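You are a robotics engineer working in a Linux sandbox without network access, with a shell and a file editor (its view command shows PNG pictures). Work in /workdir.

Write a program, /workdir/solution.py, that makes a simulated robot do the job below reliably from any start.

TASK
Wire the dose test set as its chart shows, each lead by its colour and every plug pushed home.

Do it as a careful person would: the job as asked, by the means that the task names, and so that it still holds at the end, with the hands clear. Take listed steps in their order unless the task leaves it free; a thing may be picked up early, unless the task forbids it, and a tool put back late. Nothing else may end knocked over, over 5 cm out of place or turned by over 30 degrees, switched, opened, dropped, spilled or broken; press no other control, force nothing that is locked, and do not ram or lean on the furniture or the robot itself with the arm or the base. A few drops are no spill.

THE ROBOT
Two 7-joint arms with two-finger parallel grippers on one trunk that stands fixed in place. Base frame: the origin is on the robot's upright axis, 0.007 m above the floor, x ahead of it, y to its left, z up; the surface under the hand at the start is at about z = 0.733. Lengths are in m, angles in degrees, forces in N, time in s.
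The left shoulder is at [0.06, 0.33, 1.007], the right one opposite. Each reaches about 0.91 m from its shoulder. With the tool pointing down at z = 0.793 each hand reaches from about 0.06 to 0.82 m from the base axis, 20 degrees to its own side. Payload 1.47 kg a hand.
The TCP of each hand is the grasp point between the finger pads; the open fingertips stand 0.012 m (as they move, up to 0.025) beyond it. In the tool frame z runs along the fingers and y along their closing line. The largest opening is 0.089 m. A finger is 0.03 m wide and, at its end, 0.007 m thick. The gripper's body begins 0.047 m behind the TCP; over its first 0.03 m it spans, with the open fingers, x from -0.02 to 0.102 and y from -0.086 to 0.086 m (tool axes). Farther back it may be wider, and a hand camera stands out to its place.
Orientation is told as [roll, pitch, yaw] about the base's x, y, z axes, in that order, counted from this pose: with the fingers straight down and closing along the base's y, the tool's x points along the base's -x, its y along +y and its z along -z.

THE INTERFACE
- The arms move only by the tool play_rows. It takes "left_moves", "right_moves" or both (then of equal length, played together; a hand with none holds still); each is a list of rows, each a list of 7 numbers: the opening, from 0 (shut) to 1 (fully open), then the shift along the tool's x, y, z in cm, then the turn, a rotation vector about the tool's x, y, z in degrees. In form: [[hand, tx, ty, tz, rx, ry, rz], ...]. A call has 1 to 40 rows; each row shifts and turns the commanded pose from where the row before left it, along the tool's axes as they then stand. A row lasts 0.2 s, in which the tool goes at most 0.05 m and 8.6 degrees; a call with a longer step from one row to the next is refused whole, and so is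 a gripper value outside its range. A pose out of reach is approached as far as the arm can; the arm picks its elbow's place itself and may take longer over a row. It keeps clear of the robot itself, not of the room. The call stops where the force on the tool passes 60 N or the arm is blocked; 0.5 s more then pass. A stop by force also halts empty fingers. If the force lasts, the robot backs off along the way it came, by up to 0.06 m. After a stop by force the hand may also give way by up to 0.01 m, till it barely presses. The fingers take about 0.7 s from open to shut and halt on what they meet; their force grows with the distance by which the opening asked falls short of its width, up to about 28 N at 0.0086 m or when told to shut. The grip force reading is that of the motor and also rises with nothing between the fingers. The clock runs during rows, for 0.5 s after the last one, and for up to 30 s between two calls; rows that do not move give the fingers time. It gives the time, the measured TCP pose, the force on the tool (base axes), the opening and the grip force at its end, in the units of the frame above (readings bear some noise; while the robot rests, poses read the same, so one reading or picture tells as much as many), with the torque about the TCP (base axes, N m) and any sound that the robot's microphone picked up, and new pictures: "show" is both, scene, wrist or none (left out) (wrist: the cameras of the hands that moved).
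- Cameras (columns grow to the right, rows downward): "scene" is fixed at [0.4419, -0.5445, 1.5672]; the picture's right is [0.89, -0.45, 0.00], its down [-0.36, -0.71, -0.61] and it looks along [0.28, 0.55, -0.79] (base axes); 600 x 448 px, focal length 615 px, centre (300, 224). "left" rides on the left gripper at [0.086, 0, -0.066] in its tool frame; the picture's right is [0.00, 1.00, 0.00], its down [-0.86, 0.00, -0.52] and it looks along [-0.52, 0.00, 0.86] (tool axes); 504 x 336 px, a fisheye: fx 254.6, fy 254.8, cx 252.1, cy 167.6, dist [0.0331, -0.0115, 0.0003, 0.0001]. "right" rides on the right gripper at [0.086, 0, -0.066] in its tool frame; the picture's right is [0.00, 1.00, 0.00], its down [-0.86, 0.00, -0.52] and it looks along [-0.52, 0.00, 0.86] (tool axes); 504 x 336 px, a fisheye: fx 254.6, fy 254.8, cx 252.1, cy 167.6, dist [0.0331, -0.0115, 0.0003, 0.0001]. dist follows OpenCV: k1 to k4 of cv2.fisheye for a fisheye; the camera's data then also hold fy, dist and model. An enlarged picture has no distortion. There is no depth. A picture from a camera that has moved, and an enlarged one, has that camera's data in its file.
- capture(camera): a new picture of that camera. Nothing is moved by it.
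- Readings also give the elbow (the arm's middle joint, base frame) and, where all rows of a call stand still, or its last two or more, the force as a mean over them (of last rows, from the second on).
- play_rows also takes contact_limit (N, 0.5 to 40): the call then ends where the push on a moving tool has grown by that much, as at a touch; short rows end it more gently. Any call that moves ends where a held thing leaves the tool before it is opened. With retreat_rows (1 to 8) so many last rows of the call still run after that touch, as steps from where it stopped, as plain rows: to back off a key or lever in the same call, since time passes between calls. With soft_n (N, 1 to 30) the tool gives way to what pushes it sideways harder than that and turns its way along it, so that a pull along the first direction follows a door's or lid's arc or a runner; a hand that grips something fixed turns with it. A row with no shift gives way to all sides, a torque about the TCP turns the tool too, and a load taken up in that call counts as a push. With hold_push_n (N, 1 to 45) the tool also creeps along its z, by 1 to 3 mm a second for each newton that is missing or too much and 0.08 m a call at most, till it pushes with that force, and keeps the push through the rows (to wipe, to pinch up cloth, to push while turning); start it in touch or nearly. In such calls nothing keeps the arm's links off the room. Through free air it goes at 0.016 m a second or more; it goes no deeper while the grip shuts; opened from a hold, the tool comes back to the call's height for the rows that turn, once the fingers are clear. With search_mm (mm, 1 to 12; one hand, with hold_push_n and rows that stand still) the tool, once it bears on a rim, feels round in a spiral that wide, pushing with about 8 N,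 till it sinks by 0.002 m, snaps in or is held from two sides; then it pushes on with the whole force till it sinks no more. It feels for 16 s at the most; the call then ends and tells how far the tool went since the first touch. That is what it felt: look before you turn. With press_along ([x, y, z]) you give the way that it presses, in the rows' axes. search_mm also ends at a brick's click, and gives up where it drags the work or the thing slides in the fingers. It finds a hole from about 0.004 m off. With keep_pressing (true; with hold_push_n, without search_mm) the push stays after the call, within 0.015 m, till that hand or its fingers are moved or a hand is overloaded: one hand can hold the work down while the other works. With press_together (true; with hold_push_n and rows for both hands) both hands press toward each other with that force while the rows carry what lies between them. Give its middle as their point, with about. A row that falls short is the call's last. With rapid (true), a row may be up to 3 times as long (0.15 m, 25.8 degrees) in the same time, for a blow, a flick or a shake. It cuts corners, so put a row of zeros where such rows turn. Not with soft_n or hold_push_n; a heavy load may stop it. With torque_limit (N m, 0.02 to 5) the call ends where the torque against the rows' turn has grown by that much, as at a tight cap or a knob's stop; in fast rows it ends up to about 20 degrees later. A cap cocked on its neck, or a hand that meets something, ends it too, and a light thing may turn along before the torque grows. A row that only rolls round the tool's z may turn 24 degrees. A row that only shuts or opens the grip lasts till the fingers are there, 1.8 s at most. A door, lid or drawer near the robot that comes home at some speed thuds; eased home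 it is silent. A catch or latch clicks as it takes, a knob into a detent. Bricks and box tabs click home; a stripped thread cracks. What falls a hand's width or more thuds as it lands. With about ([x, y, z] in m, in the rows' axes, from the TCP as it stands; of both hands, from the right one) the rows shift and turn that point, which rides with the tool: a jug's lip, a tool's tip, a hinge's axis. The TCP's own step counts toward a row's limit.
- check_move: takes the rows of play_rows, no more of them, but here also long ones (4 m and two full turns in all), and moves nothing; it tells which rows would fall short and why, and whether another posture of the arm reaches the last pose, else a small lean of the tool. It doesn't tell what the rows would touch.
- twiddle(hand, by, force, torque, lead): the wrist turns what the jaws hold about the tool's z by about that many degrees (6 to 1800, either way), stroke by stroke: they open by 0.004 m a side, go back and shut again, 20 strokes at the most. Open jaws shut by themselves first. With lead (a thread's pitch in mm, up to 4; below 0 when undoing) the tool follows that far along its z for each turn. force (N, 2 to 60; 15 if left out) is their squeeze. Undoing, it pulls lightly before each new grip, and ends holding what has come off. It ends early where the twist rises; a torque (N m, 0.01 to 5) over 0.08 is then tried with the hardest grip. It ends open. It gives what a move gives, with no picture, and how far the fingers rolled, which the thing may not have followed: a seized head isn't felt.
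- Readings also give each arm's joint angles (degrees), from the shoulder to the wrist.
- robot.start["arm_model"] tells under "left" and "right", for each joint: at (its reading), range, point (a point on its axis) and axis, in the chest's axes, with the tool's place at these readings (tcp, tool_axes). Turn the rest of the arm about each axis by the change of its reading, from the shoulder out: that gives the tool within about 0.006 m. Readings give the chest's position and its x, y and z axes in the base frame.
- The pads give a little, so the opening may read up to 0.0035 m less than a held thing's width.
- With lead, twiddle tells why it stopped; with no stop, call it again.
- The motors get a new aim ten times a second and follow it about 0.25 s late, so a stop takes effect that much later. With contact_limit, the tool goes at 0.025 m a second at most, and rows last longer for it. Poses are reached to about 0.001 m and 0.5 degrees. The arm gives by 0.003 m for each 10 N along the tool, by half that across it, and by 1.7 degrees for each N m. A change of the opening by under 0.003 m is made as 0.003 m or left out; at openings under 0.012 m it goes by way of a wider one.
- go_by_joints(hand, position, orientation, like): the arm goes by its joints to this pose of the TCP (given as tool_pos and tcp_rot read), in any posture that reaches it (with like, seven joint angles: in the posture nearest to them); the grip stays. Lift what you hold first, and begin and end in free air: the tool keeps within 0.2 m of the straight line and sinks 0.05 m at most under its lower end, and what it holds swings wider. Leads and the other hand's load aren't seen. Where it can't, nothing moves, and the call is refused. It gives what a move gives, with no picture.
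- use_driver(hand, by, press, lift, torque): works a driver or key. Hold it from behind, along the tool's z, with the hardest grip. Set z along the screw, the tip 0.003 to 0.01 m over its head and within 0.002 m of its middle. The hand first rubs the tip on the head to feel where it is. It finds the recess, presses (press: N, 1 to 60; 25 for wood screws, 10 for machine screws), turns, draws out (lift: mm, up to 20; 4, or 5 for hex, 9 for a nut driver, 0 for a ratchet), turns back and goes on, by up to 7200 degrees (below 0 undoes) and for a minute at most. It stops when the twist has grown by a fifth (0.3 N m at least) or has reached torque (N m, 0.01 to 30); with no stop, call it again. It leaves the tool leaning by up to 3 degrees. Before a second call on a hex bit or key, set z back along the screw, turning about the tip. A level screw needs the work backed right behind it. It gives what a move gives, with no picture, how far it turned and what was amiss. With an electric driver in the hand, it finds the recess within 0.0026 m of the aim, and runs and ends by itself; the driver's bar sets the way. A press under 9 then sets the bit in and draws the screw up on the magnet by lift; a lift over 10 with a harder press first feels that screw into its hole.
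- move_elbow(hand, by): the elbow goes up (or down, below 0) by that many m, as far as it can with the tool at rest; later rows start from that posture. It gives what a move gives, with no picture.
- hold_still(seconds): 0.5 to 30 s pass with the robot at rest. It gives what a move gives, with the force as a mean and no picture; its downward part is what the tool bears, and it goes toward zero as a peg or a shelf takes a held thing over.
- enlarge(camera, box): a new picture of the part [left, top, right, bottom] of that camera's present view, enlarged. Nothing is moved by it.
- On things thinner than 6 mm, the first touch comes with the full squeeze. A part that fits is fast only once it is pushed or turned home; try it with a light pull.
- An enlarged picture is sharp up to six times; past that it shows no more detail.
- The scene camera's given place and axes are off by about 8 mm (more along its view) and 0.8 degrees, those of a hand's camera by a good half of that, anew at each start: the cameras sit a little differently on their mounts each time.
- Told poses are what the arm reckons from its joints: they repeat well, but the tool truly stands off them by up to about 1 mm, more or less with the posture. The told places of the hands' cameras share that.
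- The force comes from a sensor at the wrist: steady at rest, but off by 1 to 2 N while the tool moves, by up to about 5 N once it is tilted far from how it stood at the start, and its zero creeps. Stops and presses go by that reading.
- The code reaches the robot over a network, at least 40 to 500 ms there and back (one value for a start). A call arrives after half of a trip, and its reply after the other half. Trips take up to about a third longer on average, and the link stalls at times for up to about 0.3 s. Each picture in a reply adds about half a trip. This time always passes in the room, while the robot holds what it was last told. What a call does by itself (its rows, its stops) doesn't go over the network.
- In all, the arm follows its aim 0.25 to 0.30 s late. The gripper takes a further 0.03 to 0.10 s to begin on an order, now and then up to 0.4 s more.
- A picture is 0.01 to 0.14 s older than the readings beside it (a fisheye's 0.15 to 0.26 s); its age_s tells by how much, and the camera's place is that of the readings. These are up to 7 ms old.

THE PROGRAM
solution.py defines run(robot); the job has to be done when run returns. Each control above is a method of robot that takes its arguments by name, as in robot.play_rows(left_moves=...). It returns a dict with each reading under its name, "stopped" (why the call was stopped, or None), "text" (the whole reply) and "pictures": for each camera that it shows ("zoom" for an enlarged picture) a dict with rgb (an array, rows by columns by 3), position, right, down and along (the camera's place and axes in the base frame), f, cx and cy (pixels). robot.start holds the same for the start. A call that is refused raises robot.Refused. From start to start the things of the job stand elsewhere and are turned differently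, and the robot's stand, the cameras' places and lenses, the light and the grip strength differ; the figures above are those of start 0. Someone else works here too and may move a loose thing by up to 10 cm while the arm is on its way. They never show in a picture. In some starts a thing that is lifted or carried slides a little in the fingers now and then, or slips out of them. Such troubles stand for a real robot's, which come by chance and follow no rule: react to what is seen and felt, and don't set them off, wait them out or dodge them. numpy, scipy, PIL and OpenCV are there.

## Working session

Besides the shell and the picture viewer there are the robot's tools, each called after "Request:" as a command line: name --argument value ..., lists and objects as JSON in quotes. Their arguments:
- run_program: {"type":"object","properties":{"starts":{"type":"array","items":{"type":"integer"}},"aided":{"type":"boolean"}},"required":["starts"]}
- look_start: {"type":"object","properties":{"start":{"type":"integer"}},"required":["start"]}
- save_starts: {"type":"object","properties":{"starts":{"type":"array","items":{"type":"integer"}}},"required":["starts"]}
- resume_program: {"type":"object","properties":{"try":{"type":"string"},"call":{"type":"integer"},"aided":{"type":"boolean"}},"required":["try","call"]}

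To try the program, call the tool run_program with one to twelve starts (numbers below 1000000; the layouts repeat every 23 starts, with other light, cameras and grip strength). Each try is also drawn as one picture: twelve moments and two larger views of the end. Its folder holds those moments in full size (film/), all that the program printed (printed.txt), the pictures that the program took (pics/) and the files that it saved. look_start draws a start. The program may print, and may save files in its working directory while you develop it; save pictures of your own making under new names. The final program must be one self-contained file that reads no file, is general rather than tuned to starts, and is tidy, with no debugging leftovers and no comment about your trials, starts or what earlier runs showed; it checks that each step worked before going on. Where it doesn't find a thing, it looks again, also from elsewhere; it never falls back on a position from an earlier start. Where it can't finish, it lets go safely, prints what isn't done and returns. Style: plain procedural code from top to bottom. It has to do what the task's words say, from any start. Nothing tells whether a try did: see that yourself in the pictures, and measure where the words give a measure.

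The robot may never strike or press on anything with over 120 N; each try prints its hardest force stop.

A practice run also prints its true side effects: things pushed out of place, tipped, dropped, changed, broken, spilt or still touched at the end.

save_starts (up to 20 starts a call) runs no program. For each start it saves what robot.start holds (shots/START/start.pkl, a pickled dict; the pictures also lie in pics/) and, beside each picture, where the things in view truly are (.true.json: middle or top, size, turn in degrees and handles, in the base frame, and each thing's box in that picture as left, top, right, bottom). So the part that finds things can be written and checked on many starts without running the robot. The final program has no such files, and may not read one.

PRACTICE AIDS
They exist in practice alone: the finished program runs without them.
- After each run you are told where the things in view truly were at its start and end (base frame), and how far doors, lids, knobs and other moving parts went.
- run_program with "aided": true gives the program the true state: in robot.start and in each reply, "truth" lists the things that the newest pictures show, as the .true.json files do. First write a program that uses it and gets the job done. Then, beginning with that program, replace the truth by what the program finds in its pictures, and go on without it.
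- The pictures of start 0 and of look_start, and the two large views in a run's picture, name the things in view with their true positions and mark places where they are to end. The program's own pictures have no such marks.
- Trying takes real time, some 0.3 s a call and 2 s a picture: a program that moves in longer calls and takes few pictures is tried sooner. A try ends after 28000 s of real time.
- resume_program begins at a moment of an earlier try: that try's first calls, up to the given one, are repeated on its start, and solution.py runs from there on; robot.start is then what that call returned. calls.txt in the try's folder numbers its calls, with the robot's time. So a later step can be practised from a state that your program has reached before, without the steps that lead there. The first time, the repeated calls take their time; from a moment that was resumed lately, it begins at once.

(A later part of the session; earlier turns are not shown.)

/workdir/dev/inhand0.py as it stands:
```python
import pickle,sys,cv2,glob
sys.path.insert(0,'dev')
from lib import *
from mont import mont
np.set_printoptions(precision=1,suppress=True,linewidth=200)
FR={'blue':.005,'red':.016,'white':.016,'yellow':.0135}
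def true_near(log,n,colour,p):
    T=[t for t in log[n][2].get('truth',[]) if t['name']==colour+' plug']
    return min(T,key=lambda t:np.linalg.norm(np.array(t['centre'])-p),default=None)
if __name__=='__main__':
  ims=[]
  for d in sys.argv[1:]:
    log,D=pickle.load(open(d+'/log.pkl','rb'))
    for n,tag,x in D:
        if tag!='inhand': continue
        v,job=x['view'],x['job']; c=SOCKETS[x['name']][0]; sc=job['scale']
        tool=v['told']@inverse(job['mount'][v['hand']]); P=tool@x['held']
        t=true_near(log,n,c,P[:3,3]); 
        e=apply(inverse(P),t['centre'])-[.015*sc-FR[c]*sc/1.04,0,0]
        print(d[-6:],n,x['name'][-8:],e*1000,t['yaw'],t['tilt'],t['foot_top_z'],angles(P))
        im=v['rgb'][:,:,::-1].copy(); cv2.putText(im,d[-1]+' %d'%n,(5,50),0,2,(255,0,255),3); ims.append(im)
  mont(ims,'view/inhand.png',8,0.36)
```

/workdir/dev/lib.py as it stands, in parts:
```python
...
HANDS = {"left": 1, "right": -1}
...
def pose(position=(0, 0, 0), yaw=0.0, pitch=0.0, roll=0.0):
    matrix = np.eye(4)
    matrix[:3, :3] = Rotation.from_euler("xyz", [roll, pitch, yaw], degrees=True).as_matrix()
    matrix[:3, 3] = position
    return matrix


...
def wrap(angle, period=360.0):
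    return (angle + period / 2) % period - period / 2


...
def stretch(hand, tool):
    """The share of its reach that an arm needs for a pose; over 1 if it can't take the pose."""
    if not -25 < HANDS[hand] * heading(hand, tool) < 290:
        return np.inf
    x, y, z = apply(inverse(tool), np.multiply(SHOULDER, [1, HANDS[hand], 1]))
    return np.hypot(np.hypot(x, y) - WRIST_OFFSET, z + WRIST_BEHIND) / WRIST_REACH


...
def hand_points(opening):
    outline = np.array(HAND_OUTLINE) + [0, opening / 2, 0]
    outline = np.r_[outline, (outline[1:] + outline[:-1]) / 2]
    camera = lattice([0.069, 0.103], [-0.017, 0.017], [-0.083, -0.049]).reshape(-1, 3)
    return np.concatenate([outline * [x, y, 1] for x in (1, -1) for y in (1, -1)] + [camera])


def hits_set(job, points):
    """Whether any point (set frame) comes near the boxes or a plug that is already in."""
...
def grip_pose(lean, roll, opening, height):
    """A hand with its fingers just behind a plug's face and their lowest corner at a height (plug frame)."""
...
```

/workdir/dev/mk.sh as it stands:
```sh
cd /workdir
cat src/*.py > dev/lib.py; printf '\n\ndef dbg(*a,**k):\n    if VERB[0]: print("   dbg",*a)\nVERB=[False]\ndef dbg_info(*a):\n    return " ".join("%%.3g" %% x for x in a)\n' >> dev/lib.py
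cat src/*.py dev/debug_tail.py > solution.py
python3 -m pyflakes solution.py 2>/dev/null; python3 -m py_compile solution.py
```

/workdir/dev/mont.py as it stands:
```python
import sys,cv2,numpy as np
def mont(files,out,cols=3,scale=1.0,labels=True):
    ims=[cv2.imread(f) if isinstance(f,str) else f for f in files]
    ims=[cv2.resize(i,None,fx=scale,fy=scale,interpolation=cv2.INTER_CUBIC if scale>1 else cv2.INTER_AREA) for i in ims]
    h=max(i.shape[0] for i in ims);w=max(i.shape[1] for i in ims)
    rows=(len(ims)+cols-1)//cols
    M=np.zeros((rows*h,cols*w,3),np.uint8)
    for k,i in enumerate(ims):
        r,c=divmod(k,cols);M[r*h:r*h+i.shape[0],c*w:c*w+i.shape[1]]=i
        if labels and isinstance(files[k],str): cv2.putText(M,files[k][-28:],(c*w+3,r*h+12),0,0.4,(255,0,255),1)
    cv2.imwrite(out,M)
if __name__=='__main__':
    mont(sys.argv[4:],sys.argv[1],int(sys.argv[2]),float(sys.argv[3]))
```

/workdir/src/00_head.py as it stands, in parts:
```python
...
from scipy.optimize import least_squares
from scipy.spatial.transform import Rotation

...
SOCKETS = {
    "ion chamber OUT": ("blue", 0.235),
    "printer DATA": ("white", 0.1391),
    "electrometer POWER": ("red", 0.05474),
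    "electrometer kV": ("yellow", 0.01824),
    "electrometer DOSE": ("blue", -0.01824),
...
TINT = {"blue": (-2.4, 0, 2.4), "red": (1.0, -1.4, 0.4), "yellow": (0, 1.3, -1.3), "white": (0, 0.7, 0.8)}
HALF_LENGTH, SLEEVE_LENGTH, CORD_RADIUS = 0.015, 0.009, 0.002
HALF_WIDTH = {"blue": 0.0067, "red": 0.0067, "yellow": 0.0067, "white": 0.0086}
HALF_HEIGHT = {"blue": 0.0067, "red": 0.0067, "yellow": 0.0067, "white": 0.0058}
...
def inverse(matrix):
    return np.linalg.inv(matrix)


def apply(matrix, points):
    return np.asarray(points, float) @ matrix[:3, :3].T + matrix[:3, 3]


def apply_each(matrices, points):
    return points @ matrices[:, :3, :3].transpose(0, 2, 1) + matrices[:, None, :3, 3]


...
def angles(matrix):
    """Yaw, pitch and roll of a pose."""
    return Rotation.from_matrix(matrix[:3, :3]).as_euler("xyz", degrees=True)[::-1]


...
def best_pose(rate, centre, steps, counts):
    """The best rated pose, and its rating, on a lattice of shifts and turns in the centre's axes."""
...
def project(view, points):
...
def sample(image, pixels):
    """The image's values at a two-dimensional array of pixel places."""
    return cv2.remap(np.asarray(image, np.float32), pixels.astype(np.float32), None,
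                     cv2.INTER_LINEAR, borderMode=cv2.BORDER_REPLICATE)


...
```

View /workdir/view/inhand.png

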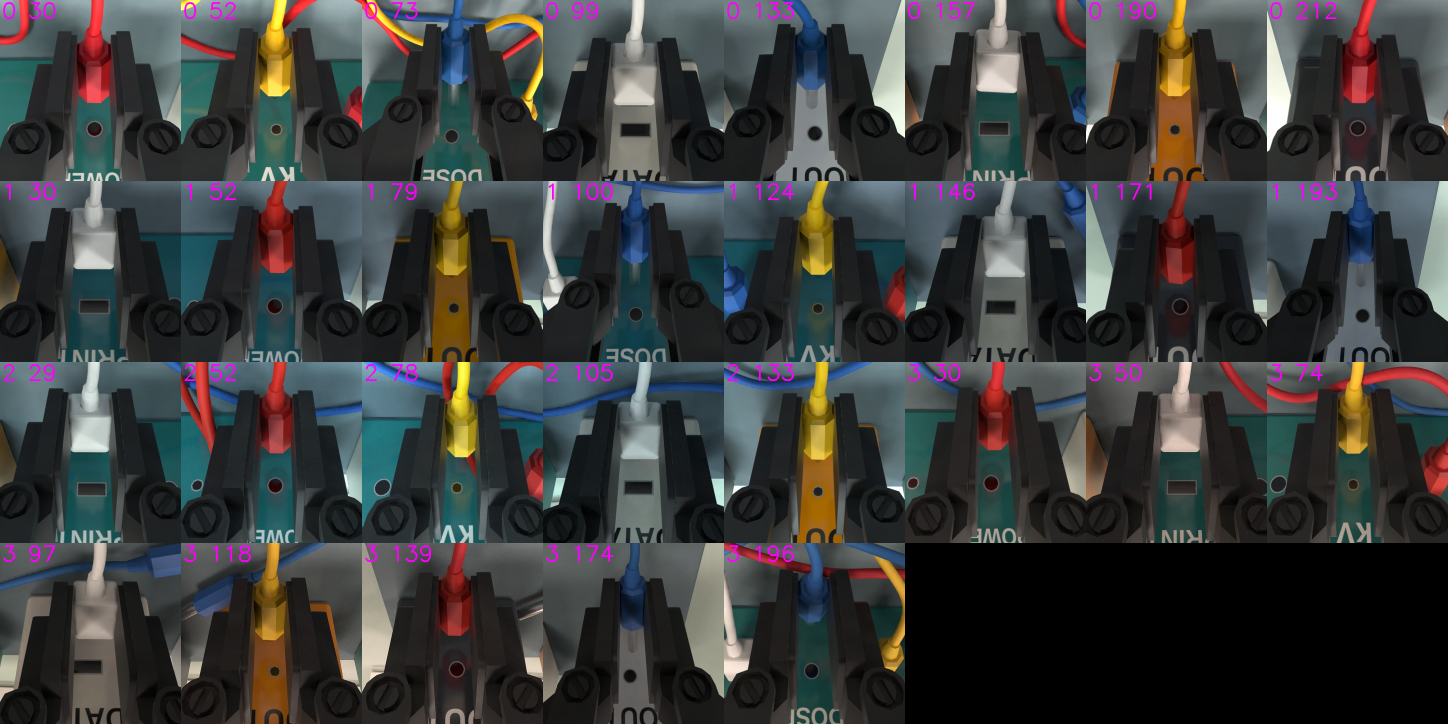

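```bash
cd /workdir && cat > src/55_held.py <<'E'


# ---------------------------------------------------------------- a plug seen from close by

def plug_edges(job, colour, eye):
    """Points on the edges of a plug's body that show from the eye (plug frame), each with a
    direction across its edge, which points outward on the outline, and whether it is on the outline."""
    width, height = HALF_WIDTH[colour], HALF_HEIGHT[colour]
    bevel, front, rear = (0.0008, 0.0008, 0.0008) if colour == "white" else (0.586 * width, 0.0, 0.0017)
    section = np.array([(0, y * (width - a), z * (height - b)) for y in (1, -1) for z in (1, -1)
                        for a, b in ((0, bevel), (bevel, 0))])
    rings = [(HALF_LENGTH, front), (HALF_LENGTH - front, 0), (rear - HALF_LENGTH, 0), (-HALF_LENGTH, 0.8 * rear)]
    corners = np.concatenate([section * [1, 1 - inset / width, 1 - inset / height] + [x, 0, 0] for x, inset in rings])
    hull = ConvexHull(job["scale"] * np.unique(corners, axis=0))
    normals, facing = hull.equations[:, :3], hull.equations @ np.r_[eye, 1] > 0
    edges = []
    for face in np.flatnonzero(facing):
        for opposite, other in enumerate(hull.neighbors[face]):
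            if normals[face] @ normals[other] < 0.95 and (face < other or not facing[other]):
                a, b = hull.points[np.delete(hull.simplices[face], opposite)]
                across = np.cross(b - a, a - eye)
                across *= np.sign(across @ a) / np.linalg.norm(across)
                count = round(np.linalg.norm(np.cross(b - a, eye)) / np.linalg.norm(eye) / 0.0015)
                edges += [(a + (b - a) * (i + 0.5) / count, across, not facing[other]) for i in range(count)]
    return [np.array(part) for part in zip(*edges)]


def edge_rater(job, view, colour, guess, blur):
    """A function that rates plug poses (set frame) by how their edges meet those of the view."""
    camera = inverse(job["set"]) @ view["camera"]
    eye = (inverse(guess) @ camera)[:3, 3]
    points, across, outline = plug_edges(job, colour, eye)
    image = np.sqrt(cv2.GaussianBlur(np.float32(view["rgb"]), (0, 0), 0.6 * blur * view["f"] / np.linalg.norm(eye)))
    tint = np.array(TINT[colour]) / np.linalg.norm(TINT[colour])

    def rate(poses):
        inner, outer = [sample(image, project(dict(view, camera=camera), apply_each(poses, points + way * across)))
                        for way in (-blur, blur)]
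        step = inner - outer
        return (np.tanh(np.linalg.norm(step, axis=-1)) + outline * np.tanh(step @ tint)).mean(1)

    return rate


def fit_held_plug(job, view, colour, guess):
    """The pose (set frame) of the plug between the fingers, which may have slid or tipped in them."""
    for blur, steps, counts in ((0.0007, [0.001, 0, 0.0007, 0, 3, 0], [8, 0, 9, 0, 7, 0]),
                                (0.0003, [0.0005, 0.0002, 0.0003, 0, 1, 0], [4, 2, 4, 0, 3, 0]),
                                (0.0002, [0.0002, 0.0001, 0.0001, 0, 0.4, 0.5], [4, 1, 4, 0, 3, 1])):
        guess, rating = best_pose(edge_rater(job, view, colour, guess, blur), guess, steps, counts)
    return guess, rating
E
sed -i 's/^from scipy.spatial.transform/from scipy.spatial import ConvexHull\nfrom scipy.spatial.transform/' src/00_head.py; sh dev/mk.sh
cat > dev/inhand1.py <<'E'
from inhand0 import *
import time
def overlay(job,v,c,P,size=300):
    cam=inverse(job['set'])@v['camera']; pts,ac,ol=plug_edges(job,c,(inverse(P)@cam)[:3,3])
    px=project(dict(v,camera=cam),apply(P,pts)); mid=(px.min(0)+px.max(0))/2; k=size/(np.ptp(px,axis=0).max()*1.35)
    M=np.array([[k,0,size*0.4-k*mid[0]],[0,k,size/2-k*mid[1]]])
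    im=cv2.warpAffine((255*(v['rgb'][:,:,::-1]/255)**0.7).astype(np.uint8),M,(int(size*.8),size),flags=cv2.INTER_CUBIC)
    for p,o in zip(px*k+M[:,2],ol): cv2.circle(im,tuple(np.rint(p*8).astype(int)),6,(0,255,0) if o else (255,0,255),-1,cv2.LINE_AA,3)
    return im
if __name__=='__main__':
  ims=[]
  for d in sys.argv[1:]:
    log,D=pickle.load(open(d+'/log.pkl','rb'))
    for n,tag,x in D:
        if tag!='inhand': continue
        v,job=x['view'],x['job']; c=SOCKETS[x['name']][0]; sc=job['scale']
        G=inverse(job['set'])@v['told']@inverse(job['mount'][v['hand']])@x['held']
        t0=time.time(); P,r=fit_held_plug(job,v,c,G); t0=time.time()-t0
        W=job['set']@P; t=true_near(log,n,c,W[:3,3]) 
        e=apply(inverse(W),t['centre'])-[.015*sc-FR[c]*sc/1.04,0,0] if t else np.zeros(3)
        M=inverse(G)@P
        print(d[-3:],n,c[0],v['hand'][0],'%.2f'%r,'mv',M[:3,3]*1000,angles(M)[:2],'err',e*1000,t and 90-t['tilt'],'%.1f'%angles(W)[1])
        im=overlay(job,v,c,P); cv2.putText(im,d.split('t')[-1]+' %d'%n,(3,14),0,.5,(255,255,0),1); ims.append(im)
  print('%.1fs'%t0)
  mont(ims,'view/inhand.png',8,1)
E
python3 dev/inhand1.py runs/008_start*
```

```text
rt0 30 r l 1.23 mv [ 5.1 -0.  -2.7] [0.  0.6] err [-5.3 -0.5  3.9] 0 0.4
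rt0 52 y l 1.25 mv [ 4.1  0.1 -2.7] [0. 1.] err [-5.  -0.9  3.8] 0 0.9
rt0 73 b r 0.90 mv [-0.2  0.5 -1. ] [-0.   2.4] err [-1.7  1.1  2.2] 0 2.5
rt0 99 w l 1.06 mv [ 5.6  0.3 -4.3] [-0.5  0.2] err [-5.9 -0.8  3.8] 0 -0.2
rt0 133 b l 1.06 mv [ 4.5  0.  -2.7] [-0.  1.] err [-4.8 -0.9  3.7] 0 1.1
rt0 157 w r 1.15 mv [ 6.3  0.4 -5. ] [-0.5  0.2] err [-6.6  1.3  4.6] 0 0.1
rt0 190 y r 1.21 mv [ 4.4  0.1 -3.9] [0.5 0. ] err [-5.4  1.4  4.1] -1 -0.2
rt0 212 r r 1.21 mv [ 3.8  0.1 -3.1] [0.5 0.6] err [-4.2  1.8  3.2] 0 0.2
rt1 30 w r 1.18 mv [ 4.2  0.3 -4.6] [-0.5  1. ] err [-5.1 -0.6  2.3] 0 1.1
rt1 52 r l 1.19 mv [ 2.9  0.1 -3.1] [0.5 0.4] err [-2.6  0.1  2.8] 0 0.5
rt1 79 y r 1.15 mv [ 3.3 -0.  -3.3] [-0.   0.6] err [-4.  -0.2  3.3] 0 0.8
rt1 100 b r 0.90 mv [ 1.4  0.5 -2.7] [0.  1.4] err [-2.  -1.7  2.1] 0 1.4
rt1 124 y l 1.23 mv [ 1.8  0.3 -2.4] [0.5 1. ] err [-1.4 -0.3  1.7] 0 0.9
rt1 146 w l 1.10 mv [ 4.7  0.3 -4.8] [-0.5  0.6] err [-4.5 -0.4  3.6] 0 0.1
rt1 171 r r 0.94 mv [ 0.2 -0.2 -1.5] [-0.5  1.4] err [-1.2  0.1  0.7] -1 0.7
rt1 193 b l 0.75 mv [ 2.4  0.1 -5.2] [0. 2.] err [-4.4 -0.   3.8] 2 1.9
rt2 29 w r 1.16 mv [ 4.6  0.4 -5.1] [-0.5  0.8] err [-4.6 -1.   2.5] 0 0.6
rt2 52 r l 1.14 mv [ 3.8  0.1 -4.4] [0.5 0. ] err [-4.1  0.2  3.4] 0 -0.1
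rt2 78 y l 1.21 mv [ 4.4  0.1 -4.8] [-0.   0.4] err [-4.5  0.1  3.1] 0 0.2
rt2 105 w l 1.08 mv [ 4.8  0.4 -5.3] [-0.5  0.6] err [-4.6 -0.3  3.1] 0 0.2
rt2 133 y r 1.15 mv [ 3.9  0.1 -4.4] [-0.   0.4] err [-4.1  0.3  2.8] 0 0.2
rt3 30 r l 1.14 mv [ 3.8  0.  -4.1] [0.5 0. ] err [-5.2  0.8  1.8] 0 0.0
rt3 50 w r 1.14 mv [ 8.4  0.1 -7.5] [ 0.  -2.2] err [-9.4 -1.2  5.5] 0 -2.2
rt3 74 y l 1.14 mv [ 0.3 -0.3 -2.6] [ 0.5 -1.4] err [-1.1  0.6 -0. ] -3 -1.4
rt3 97 w l 1.05 mv [ 4.8  0.2 -5.8] [ 0.  -0.2] err [-6.7  0.6  3.7] -1 -0.8
rt3 118 y r 1.11 mv [ 1.2 -0.1 -2.4] [-0.5  1. ] err [-2.5 -0.4  0.5] 0 0.7
rt3 139 r r 1.13 mv [ 2.6 -0.  -3.4] [-0.   0.4] err [-4.4 -0.9  2.3] 0 0.1
rt3 174 b l 0.75 mv [ 3.1 -0.2 -5.4] [-0.5  0.6] err [-5.5  1.7  4. ] -1 0.2
rt3 196 b l 0.88 mv [ 0.2  0.  -2.8] [ 0.5 12.4] err [-2.  -0.  -0.2] 12 12.4
0.1s
```

View /workdir/view/inhand.png

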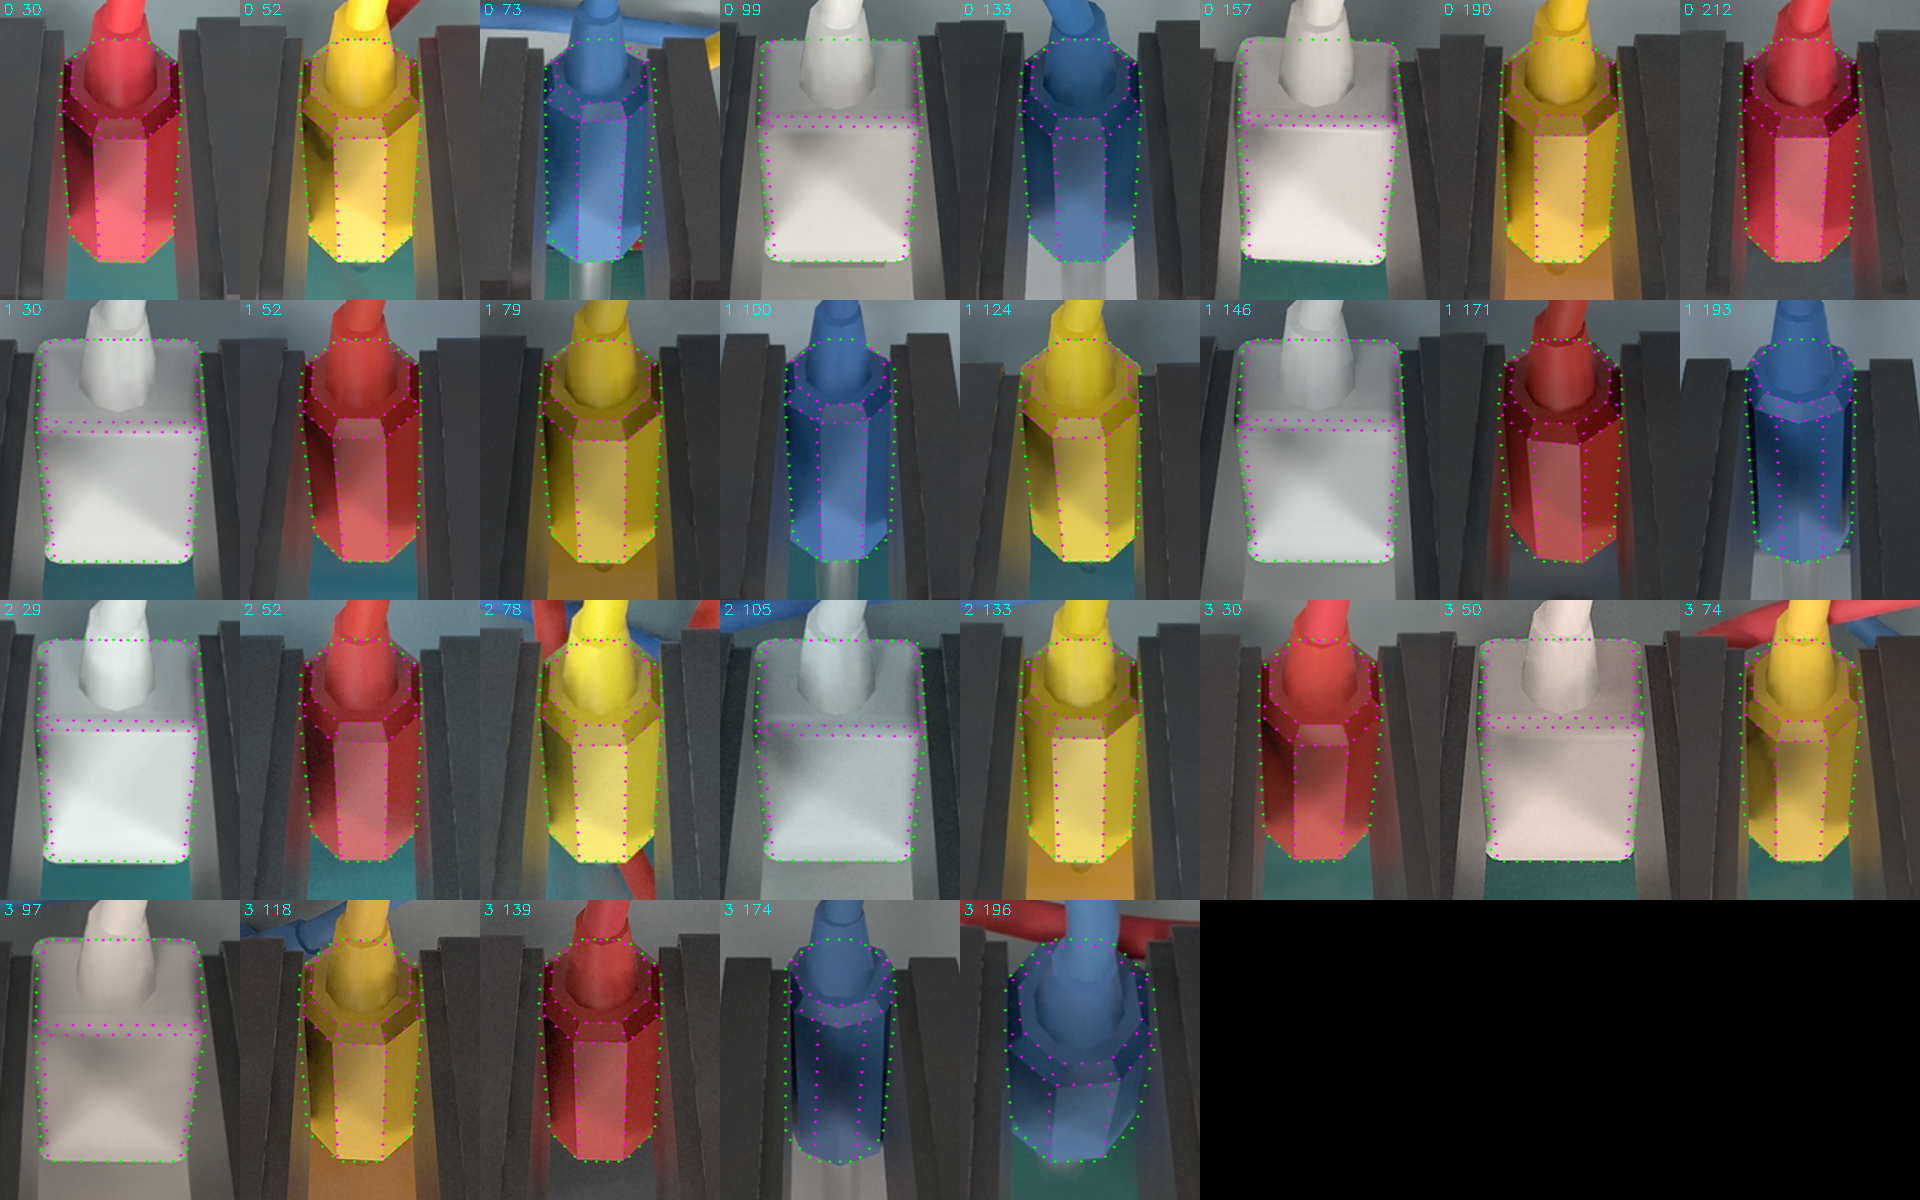

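```bash
cd /workdir && cat > dev/shape.py <<'E'
from inhand0 import *
import lib
from scipy.optimize import minimize
def edges(par,white,sc,eye):
    w,h,L,rear,inset,bev=par
    front=bev if white else 0; bevel=bev if white else .586*w
    if not white: h=w
    section=np.array([(0,y*(w-a),z*(h-b)) for y in (1,-1) for z in (1,-1) for a,b in ((0,bevel),(bevel,0))])
    rings=[(L,front),(L-front,0),(rear-L,0),(-L,inset)]
    corners=np.concatenate([section*[1,1-i/w,1-i/h]+[x,0,0] for x,i in rings])
    hull=ConvexHull(sc*np.unique(corners,axis=0))
    normals,facing=hull.equations[:,:3],hull.equations@np.r_[eye,1]>0
    E=[]
    for face in np.flatnonzero(facing):
        for o,other in enumerate(hull.neighbors[face]):
            if normals[face]@normals[other]<0.95 and (face<other or not facing[other]):
                a,b=hull.points[np.delete(hull.simplices[face],o)]
                ac=np.cross(b-a,a-eye); ac*=np.sign(ac@a)/np.linalg.norm(ac)
                l=np.linalg.norm(b-a); count=0 if l<.0032 else 4 if l<.007 else 10
                E+=[(a+(b-a)*(i+.5)/count,ac,not facing[other]) for i in range(count)]
    return [np.array(p) for p in zip(*E)]
np.set_printoptions(precision=2)
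R={True:[],False:[]}
for d in sys.argv[1:]:
    log,D=pickle.load(open(d+'/log.pkl','rb'))
    for n,tag,x in D:
        if tag!='inhand': continue
        v,job=x['view'],x['job']; c=SOCKETS[x['name']][0]; sc=job['scale']; white=c=='white'
        G=inverse(job['set'])@v['told']@inverse(job['mount'][v['hand']])@x['held']
        P,r=fit_held_plug(job,v,c,G)
        if r<1.0: continue
        cam=inverse(job['set'])@v['camera']; eye=(inverse(P)@cam)[:3,3]
        p0=np.array([HALF_WIDTH[c],HALF_HEIGHT[c],.015,.0008 if white else .0017,.0007 if white else .0014,.0008])
        tint=np.array(TINT[c])/np.linalg.norm(TINT[c]); z=np.zeros(12)
        for blur in (.0003,.00018):
            im=np.sqrt(cv2.GaussianBlur(np.float32(v['rgb']),(0,0),.6*blur*v['f']/np.linalg.norm(eye)))
            def f(z):
                Q=P@pose(np.array([0,z[0],0])*1e-3+np.cross(eye,[0,1,0])/np.linalg.norm(eye)*z[1]*1e-3,z[2],-angles(P)[1],3*z[3])
                pts,ac,ol=edges(np.abs(p0+z[6:]*1e-3),white,sc,eye)
                a,b=[sample(im,project(dict(v,camera=cam),apply(Q,pts+w*ac))[None]) for w in(-blur,blur)]
                s=a-b
                return -(np.tanh(np.linalg.norm(s,axis=-1))+ol*np.tanh(s@tint)).mean()
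            z=minimize(f,z,method='Nelder-Mead',options=dict(initial_simplex=np.r_[[z],z+.15*np.eye(12)],maxfev=350)).x
        t=true_near(log,n,c,(job['set']@P)[:3,3]); W=job['set']@P
        k=(t['centre'][2]-v['camera'][2,3])/(W[2,3]-v['camera'][2,3])
        R[white].append(np.r_[k,(p0*1e3+z[6:])*k])
for w in R: print(w,len(R[w]),np.median(R[w],0),np.std(R[w],0))
E
time python3 dev/shape.py runs/008_start*
```

```text
True 8 [ 0.95  8.09  5.41 14.28  0.59  0.3   0.43] [0.01 0.11 0.23 0.38 0.27 0.16 0.24]
False 15 [ 0.96  6.26  6.47 14.6   2.3   1.    0.63] [0.02 0.08 0.37 0.51 0.29 0.12 0.44]
real	0m33.652s
user	0m32.969s
sys	0m1.116s
```

```bash
cd /workdir && cat > dev/calls.py <<'E'
import pickle,sys,numpy as np
np.set_printoptions(precision=1,suppress=True,linewidth=200)
log,D=pickle.load(open(sys.argv[1]+'/log.pkl','rb'))
for i in range(int(sys.argv[2]),min(int(sys.argv[3])+1,len(log))):
    n,k,r=log[i]
    hs=[h for h in('left','right') if h+'_moves' in k]
    s=[t for t in r.get('truth',[]) if t['name']=='dose test set']
    print(i,n,r.get('time'),{a:(len(b) if 'moves' in a else b) for a,b in k.items() if a not in('press_along','box')},*[(r[h+'_tool_pos'],r[h+'_tcp_rot'],r[h+'_contact_force'],r[h+'_opening']) for h in hs],(r.get('stopped') or '')[:75],r.get('heard') or '',s and (s[0]['centre'],s[0]['yaw']))
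E
python3 dev/calls.py runs/008_start2 149 163; python3 dev/calls.py runs/008_start3 153 160
```

```text
149 play_rows 336.5 {'right_moves': 12, 'left_moves': 12} ([0.3587, 0.3986, 1.0599], [-0.1, -0.5, 30.1], [-0.5, 0.2, -0.3], 0.0883) ([0.5028, -0.2138, 0.8952], [0.8, -0.1, -84.3], [0.2, -0.1, -0.1], 0.0888)   ([0.552, -0.045, 0.792], -94.0)
150 enlarge None {'camera': 'right'}   ([0.552, -0.045, 0.792], -94.0)
151 play_rows 338.2 {'right_moves': 3} ([0.4994, -0.1796, 0.8803], [0.9, -13.8, -85.7], [0.0, 0.0, -0.1], 0.0204)   ([0.552, -0.045, 0.792], -94.0)
152 play_rows 342.1 {'right_moves': 3, 'contact_limit': 8} ([0.5, -0.1795, 0.8024], [0.9, -13.8, -85.7], [0.1, 0.0, -0.1], 0.0204)   ([0.552, -0.045, 0.792], -94.0)
153 play_rows 343.2 {'right_moves': 2} ([0.497, -0.1794, 0.8015], [0.9, -13.8, -85.7], [0.2, 0.0, 0.1], 0.0204)   ([0.552, -0.045, 0.792], -94.0)
154 play_rows 345.5 {'right_moves': 8, 'contact_limit': 4} ([0.4977, -0.1794, 0.7843], [1.0, -13.8, -85.7], [0.8, -0.1, 1.0], 0.0208)   ([0.552, -0.045, 0.792], -94.0)
155 play_rows 346.9 {'right_moves': 3} ([0.4976, -0.1794, 0.7843], [0.7, -14.0, -85.5], [2.3, 0.2, 2.3], 0.0127)   ([0.552, -0.045, 0.792], -94.0)
156 play_rows 353.3 {'right_moves': 15, 'contact_limit': 10} ([0.5203, -0.2402, 0.8486], [1.0, -14.8, -26.3], [1.6, 4.5, -1.5], 0.0127) stopped in row 12 (right hand): the force on the tool changed by as much as  ([0.552, -0.045, 0.792], -94.0)
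157 play_rows 358.8 {'right_moves': 6, 'contact_limit': 10} ([0.4521, -0.1604, 0.8468], [-0.6, -13.5, -4.3], [0.0, -0.4, -0.2], 0.0127)   ([0.552, -0.045, 0.792], -94.0)
158 play_rows 362.1 {'right_moves': 3, 'contact_limit': 4} ([0.4514, -0.1613, 0.7848], [-0.6, -13.5, -4.3], [0.3, -0.2, -0.2], 0.0127)   ([0.552, -0.045, 0.792], -94.0)
159 play_rows 363.6 {'right_moves': 3} ([0.4514, -0.1613, 0.7849], [-0.6, -13.5, -4.3], [0.1, -0.3, 0.1], 0.0216)   ([0.552, -0.045, 0.792], -94.0)
160 play_rows 365.9 {'right_moves': 8} ([0.4304, -0.1574, 0.8937], [0.0, -14.3, -4.3], [13.8, 2.1, -8.7], 0.0216)   ([0.537, -0.043, 0.792], -96.0)
161 play_rows 368.5 {'left_moves': 9, 'right_moves': 9} ([0.4578, 0.1099, 1.0697], [0.4, -0.2, -3.8], [-0.6, 0.3, -0.5], 0.0883) ([0.4372, -0.1882, 1.0698], [-0.3, 0.2, -4.3], [0.1, -0.3, 0.0], 0.0888)   ([0.436, -0.076, 0.792], -108.0)
162 enlarge None {'camera': 'left'}   ([0.436, -0.076, 0.792], -108.0)
163 enlarge None {'camera': 'right'}   ([0.436, -0.076, 0.792], -108.0)
153 enlarge None {'camera': 'left'}   ([0.609, -0.087, 0.794], -90.0)
154 play_rows 340.6 {'left_moves': 3} ([0.6307, 0.0786, 0.8837], [-12.7, -4.3, 105.0], [0.5, -0.9, 0.8], 0.0212)   ([0.609, -0.087, 0.794], -90.0)
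155 play_rows 344.7 {'left_moves': 3, 'contact_limit': 8} ([0.6306, 0.0787, 0.8057], [-12.7, -4.3, 105.0], [0.4, -0.9, 0.9], 0.0212)   ([0.609, -0.087, 0.794], -90.0)
156 play_rows 345.9 {'left_moves': 2} ([0.6318, 0.0821, 0.8042], [-12.7, -4.3, 105.0], [0.4, -0.9, 0.9], 0.0212)   ([0.609, -0.087, 0.794], -90.0)
157 play_rows 348.2 {'left_moves': 7, 'contact_limit': 4} ([0.6352, 0.0825, 0.7874], [-12.7, -4.3, 105.0], [0.5, -0.7, 0.8], 0.0212)   ([0.609, -0.087, 0.794], -90.0)
158 play_rows 349.4 {'left_moves': 2} ([0.6353, 0.0825, 0.7884], [-12.7, -4.2, 105.0], [0.5, -0.9, 0.8], 0.0212)   ([0.609, -0.087, 0.794], -90.0)
159 play_rows 350.6 {'left_moves': 3} ([0.6355, 0.0817, 0.7908], [-13.1, -4.5, 105.0], [-0.1, -1.2, 3.0], 0.0097) stopped in row 2 (left hand): the force on the tool passed its limit at 60   ([0.609, -0.087, 0.794], -90.0)
160 play_rows 352.2 {'left_moves': 3} ([0.636, 0.0828, 0.79], [-13.1, -4.5, 105.0], [0.4, -0.9, 0.8], 0.0184)   ([0.609, -0.087, 0.794], -90.0)
```

```bash
cd /workdir && cat > dev/show.py <<'E'
import pickle,sys,cv2
sys.path.insert(0,'dev')
from mont import mont
# show.py cols scale run:tag[:lo-hi] ...
ims=[]
for a in sys.argv[3:]:
    p=a.split(':'); log,D=pickle.load(open('runs/'+p[0]+'/log.pkl','rb'))
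    lo,hi=map(int,p[2].split('-')) if len(p)>2 else (0,10**6)
    for n,t,x in D:
        if t in p[1].split(',') and lo<=n<=hi:
            for v in x.get('views',[x.get('view')]):
                im=v['rgb'][::-1,::-1,::-1].copy(); cv2.putText(im,p[0].split('t')[-1]+' %d'%n,(5,30),0,1.1,(255,0,255),2); ims.append(im)
mont(ims,'view/show.png',int(sys.argv[1]),float(sys.argv[2]))
E
python3 dev/show.py 4 0.8 008_start2:survey:140-170 008_start3:survey:205-220 008_start1:survey:200-220; ls runs/008_start2/film; python3 - <<'E'
import pickle
for s in range(4):
  log,D=pickle.load(open(f'/workdir/runs/008_start{s}/log.pkl','rb'))
  z=D[0][2]['job']['set'][2,3]
  print(s,[[int(1000*(t['top_z']-z)) for t in log[n][2]['truth'] if 'lead' in t['name']] for n,tag,x in D if tag=='survey'])
E
```

```text
00_0s.png
01_16s.png
02_37s.png
03_68s.png
04_88s.png
05_113s.png
06_141s.png
07_178s.png
08_217s.png
09_274s.png
10_323s.png
11_369s.png
0 [[8, 7, 6, 7], [7, 43, 6, 7], [7, 42, 6, 42], [42, 42, 6, 42], [42, 41, 43, 42], [42, 41, 43, 42], [43, 41, 42, 42], [43, 42, 45, 42], [43, 42, 45, 42], [43, 42, 45, 42], [43, 42, 43, 42]]
1 [[6, 6, 6, 6], [6, 6, 42, 6], [6, 51, 41, 6], [6, 51, 40, 41], [42, 50, 40, 41], [42, 49, 40, 45], [42, 49, 42, 45], [42, 43, 41, 44], [41, 41, 41, 46]]
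2 [[5, 5, 4, 5], [5, 5, 38, 5], [5, 53, 37, 5], [5, 62, 37, 38], [5, 61, 41, 37], [5, 61, 38, 39], [5, 63, 37, 38]]
3 [[5, 5, 5, 5], [5, 37, 4, 5], [5, 38, 39, 5], [5, 37, 38, 37], [5, 37, 38, 37], [5, 37, 37, 38], [5, 38, 37, 38], [5, 38, 37, 38], [9, 38, 39, 38], [52, 37, 37, 37]]
```

View /workdir/view/show.png

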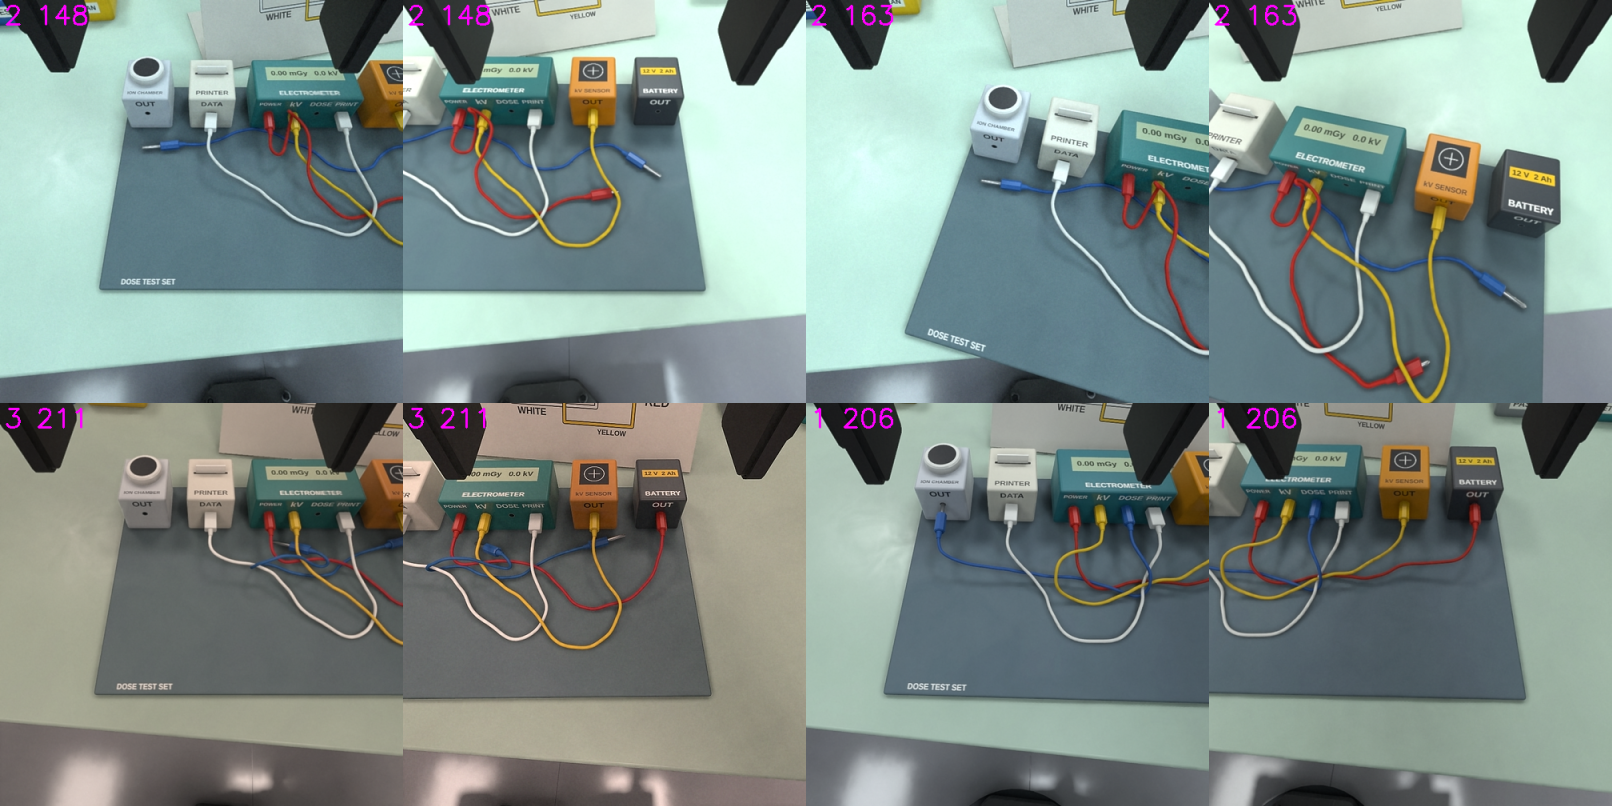

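```bash
cd /workdir && cat > dev/blue.py <<'E'
import sys,json,glob
sys.path.insert(0,'dev')
from lib import *
FR={'blue':.005,'red':.016,'white':.016,'yellow':.0135}
def layout(s):
    T=[]
    for f in glob.glob(f'shots/{s}/pics/*.true.json'):
        for t in json.load(open(f))['things']:
            if not any(u['name']==t['name'] and u['centre']==t['centre'] for u in T): T.append(t)
    S=[t for t in T if t['name']=='dose test set']
    if not S: return None
    S=S[0]; sc=S['size'][0]/.556
    fr=pose([*S['centre'][:2],S['foot_top_z'][0]+.008*sc],wrap(S['yaw']+90,180))@pose([.0715*sc,0,0])
    pl=[(t['name'].split()[0],inverse(fr)@pose(t['centre'],t['yaw']+90)@pose([FR[t['name'].split()[0]]*sc/1.04-.015*sc,0,0])) for t in T if t['name'].endswith('plug')]
    return dict(set=fr,scale=sc,filled=set()),pl
if __name__=='__main__':
  for s in range(23):
    L=layout(s)
    if not L: continue
    job,pl=L; out=''
    for c,P in sorted(pl,key=lambda a:-a[1][1,3]):
        if c not in('blue','red'): continue
        best=None
        for roll in (0,4,7,10,13,16,20,25):
            ok=[l for l in (-12,-5,0,5,10,20,30) for r in {roll,-roll} if not hits_set(job,apply(P@grip_pose(l,r,.02,.0005-P[2,3]),hand_points(.02))) and min(stretch(h,job['set']@P@grip_pose(l,r,.02,0)) for h in HANDS)<1]
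            if ok: best=(roll,min(ok),max(ok)); break
        if c=='blue' or not best or best[0]>0: out+=' %s(%d,%d,%d):%s'%(c[0],*(P[:2,3]*1000),angles(P)[0],best)
    print(s,out)
E
python3 dev/blue.py
```

```text
0  b(-72,165,25):(0, -12, 30) b(-63,-219,-89):(4, -12, 30)
1  b(-24,185,28):(0, 20, 30) b(-59,-217,-90):(4, -12, 20)
2  b(-34,195,100):(13, -12, -12) b(-59,-191,-133):(0, -12, -12)
3  b(-38,176,106):(13, -12, 5) b(-14,-163,-51):None
6  b(-62,216,95):(4, -12, 20) b(-21,-181,-78):(20, 20, 20)
7  b(-28,191,104):(20, -12, 0) b(-47,-192,-117):(4, -12, -12)
8  b(-83,209,79):(0, -12, 30) b(-30,-191,-20):(0, 10, 30)
9  b(-59,203,80):(0, 30, 30) b(-62,-214,-91):(4, -12, 30)
10  b(-58,205,90):(4, -5, 5) b(-22,-187,-77):(20, 20, 30)
11  b(-58,204,93):(4, -12, 10) b(-55,-179,-81):(4, -12, 30)
12  b(-79,206,82):(0, -12, 30) b(-34,-179,-53):(0, 30, 30)
15  b(-60,236,73):(0, 10, 30) b(-53,-183,-78):(4, 30, 30)
17  b(-48,144,52):(0, 10, 30) b(-70,-177,-30):(0, -12, 30)
19  b(-39,201,100):(16, -12, 0) b(-48,-190,-55):(0, 20, 30)
20  b(-40,204,51):(0, 20, 30) b(-44,-189,-81):(10, 5, 20)
21  b(-61,211,90):(4, -12, 30) b(-59,-211,-90):(7, -12, 30)
22  b(-53,201,80):(4, 30, 30) b(-40,-201,-48):(0, 20, 30)
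```

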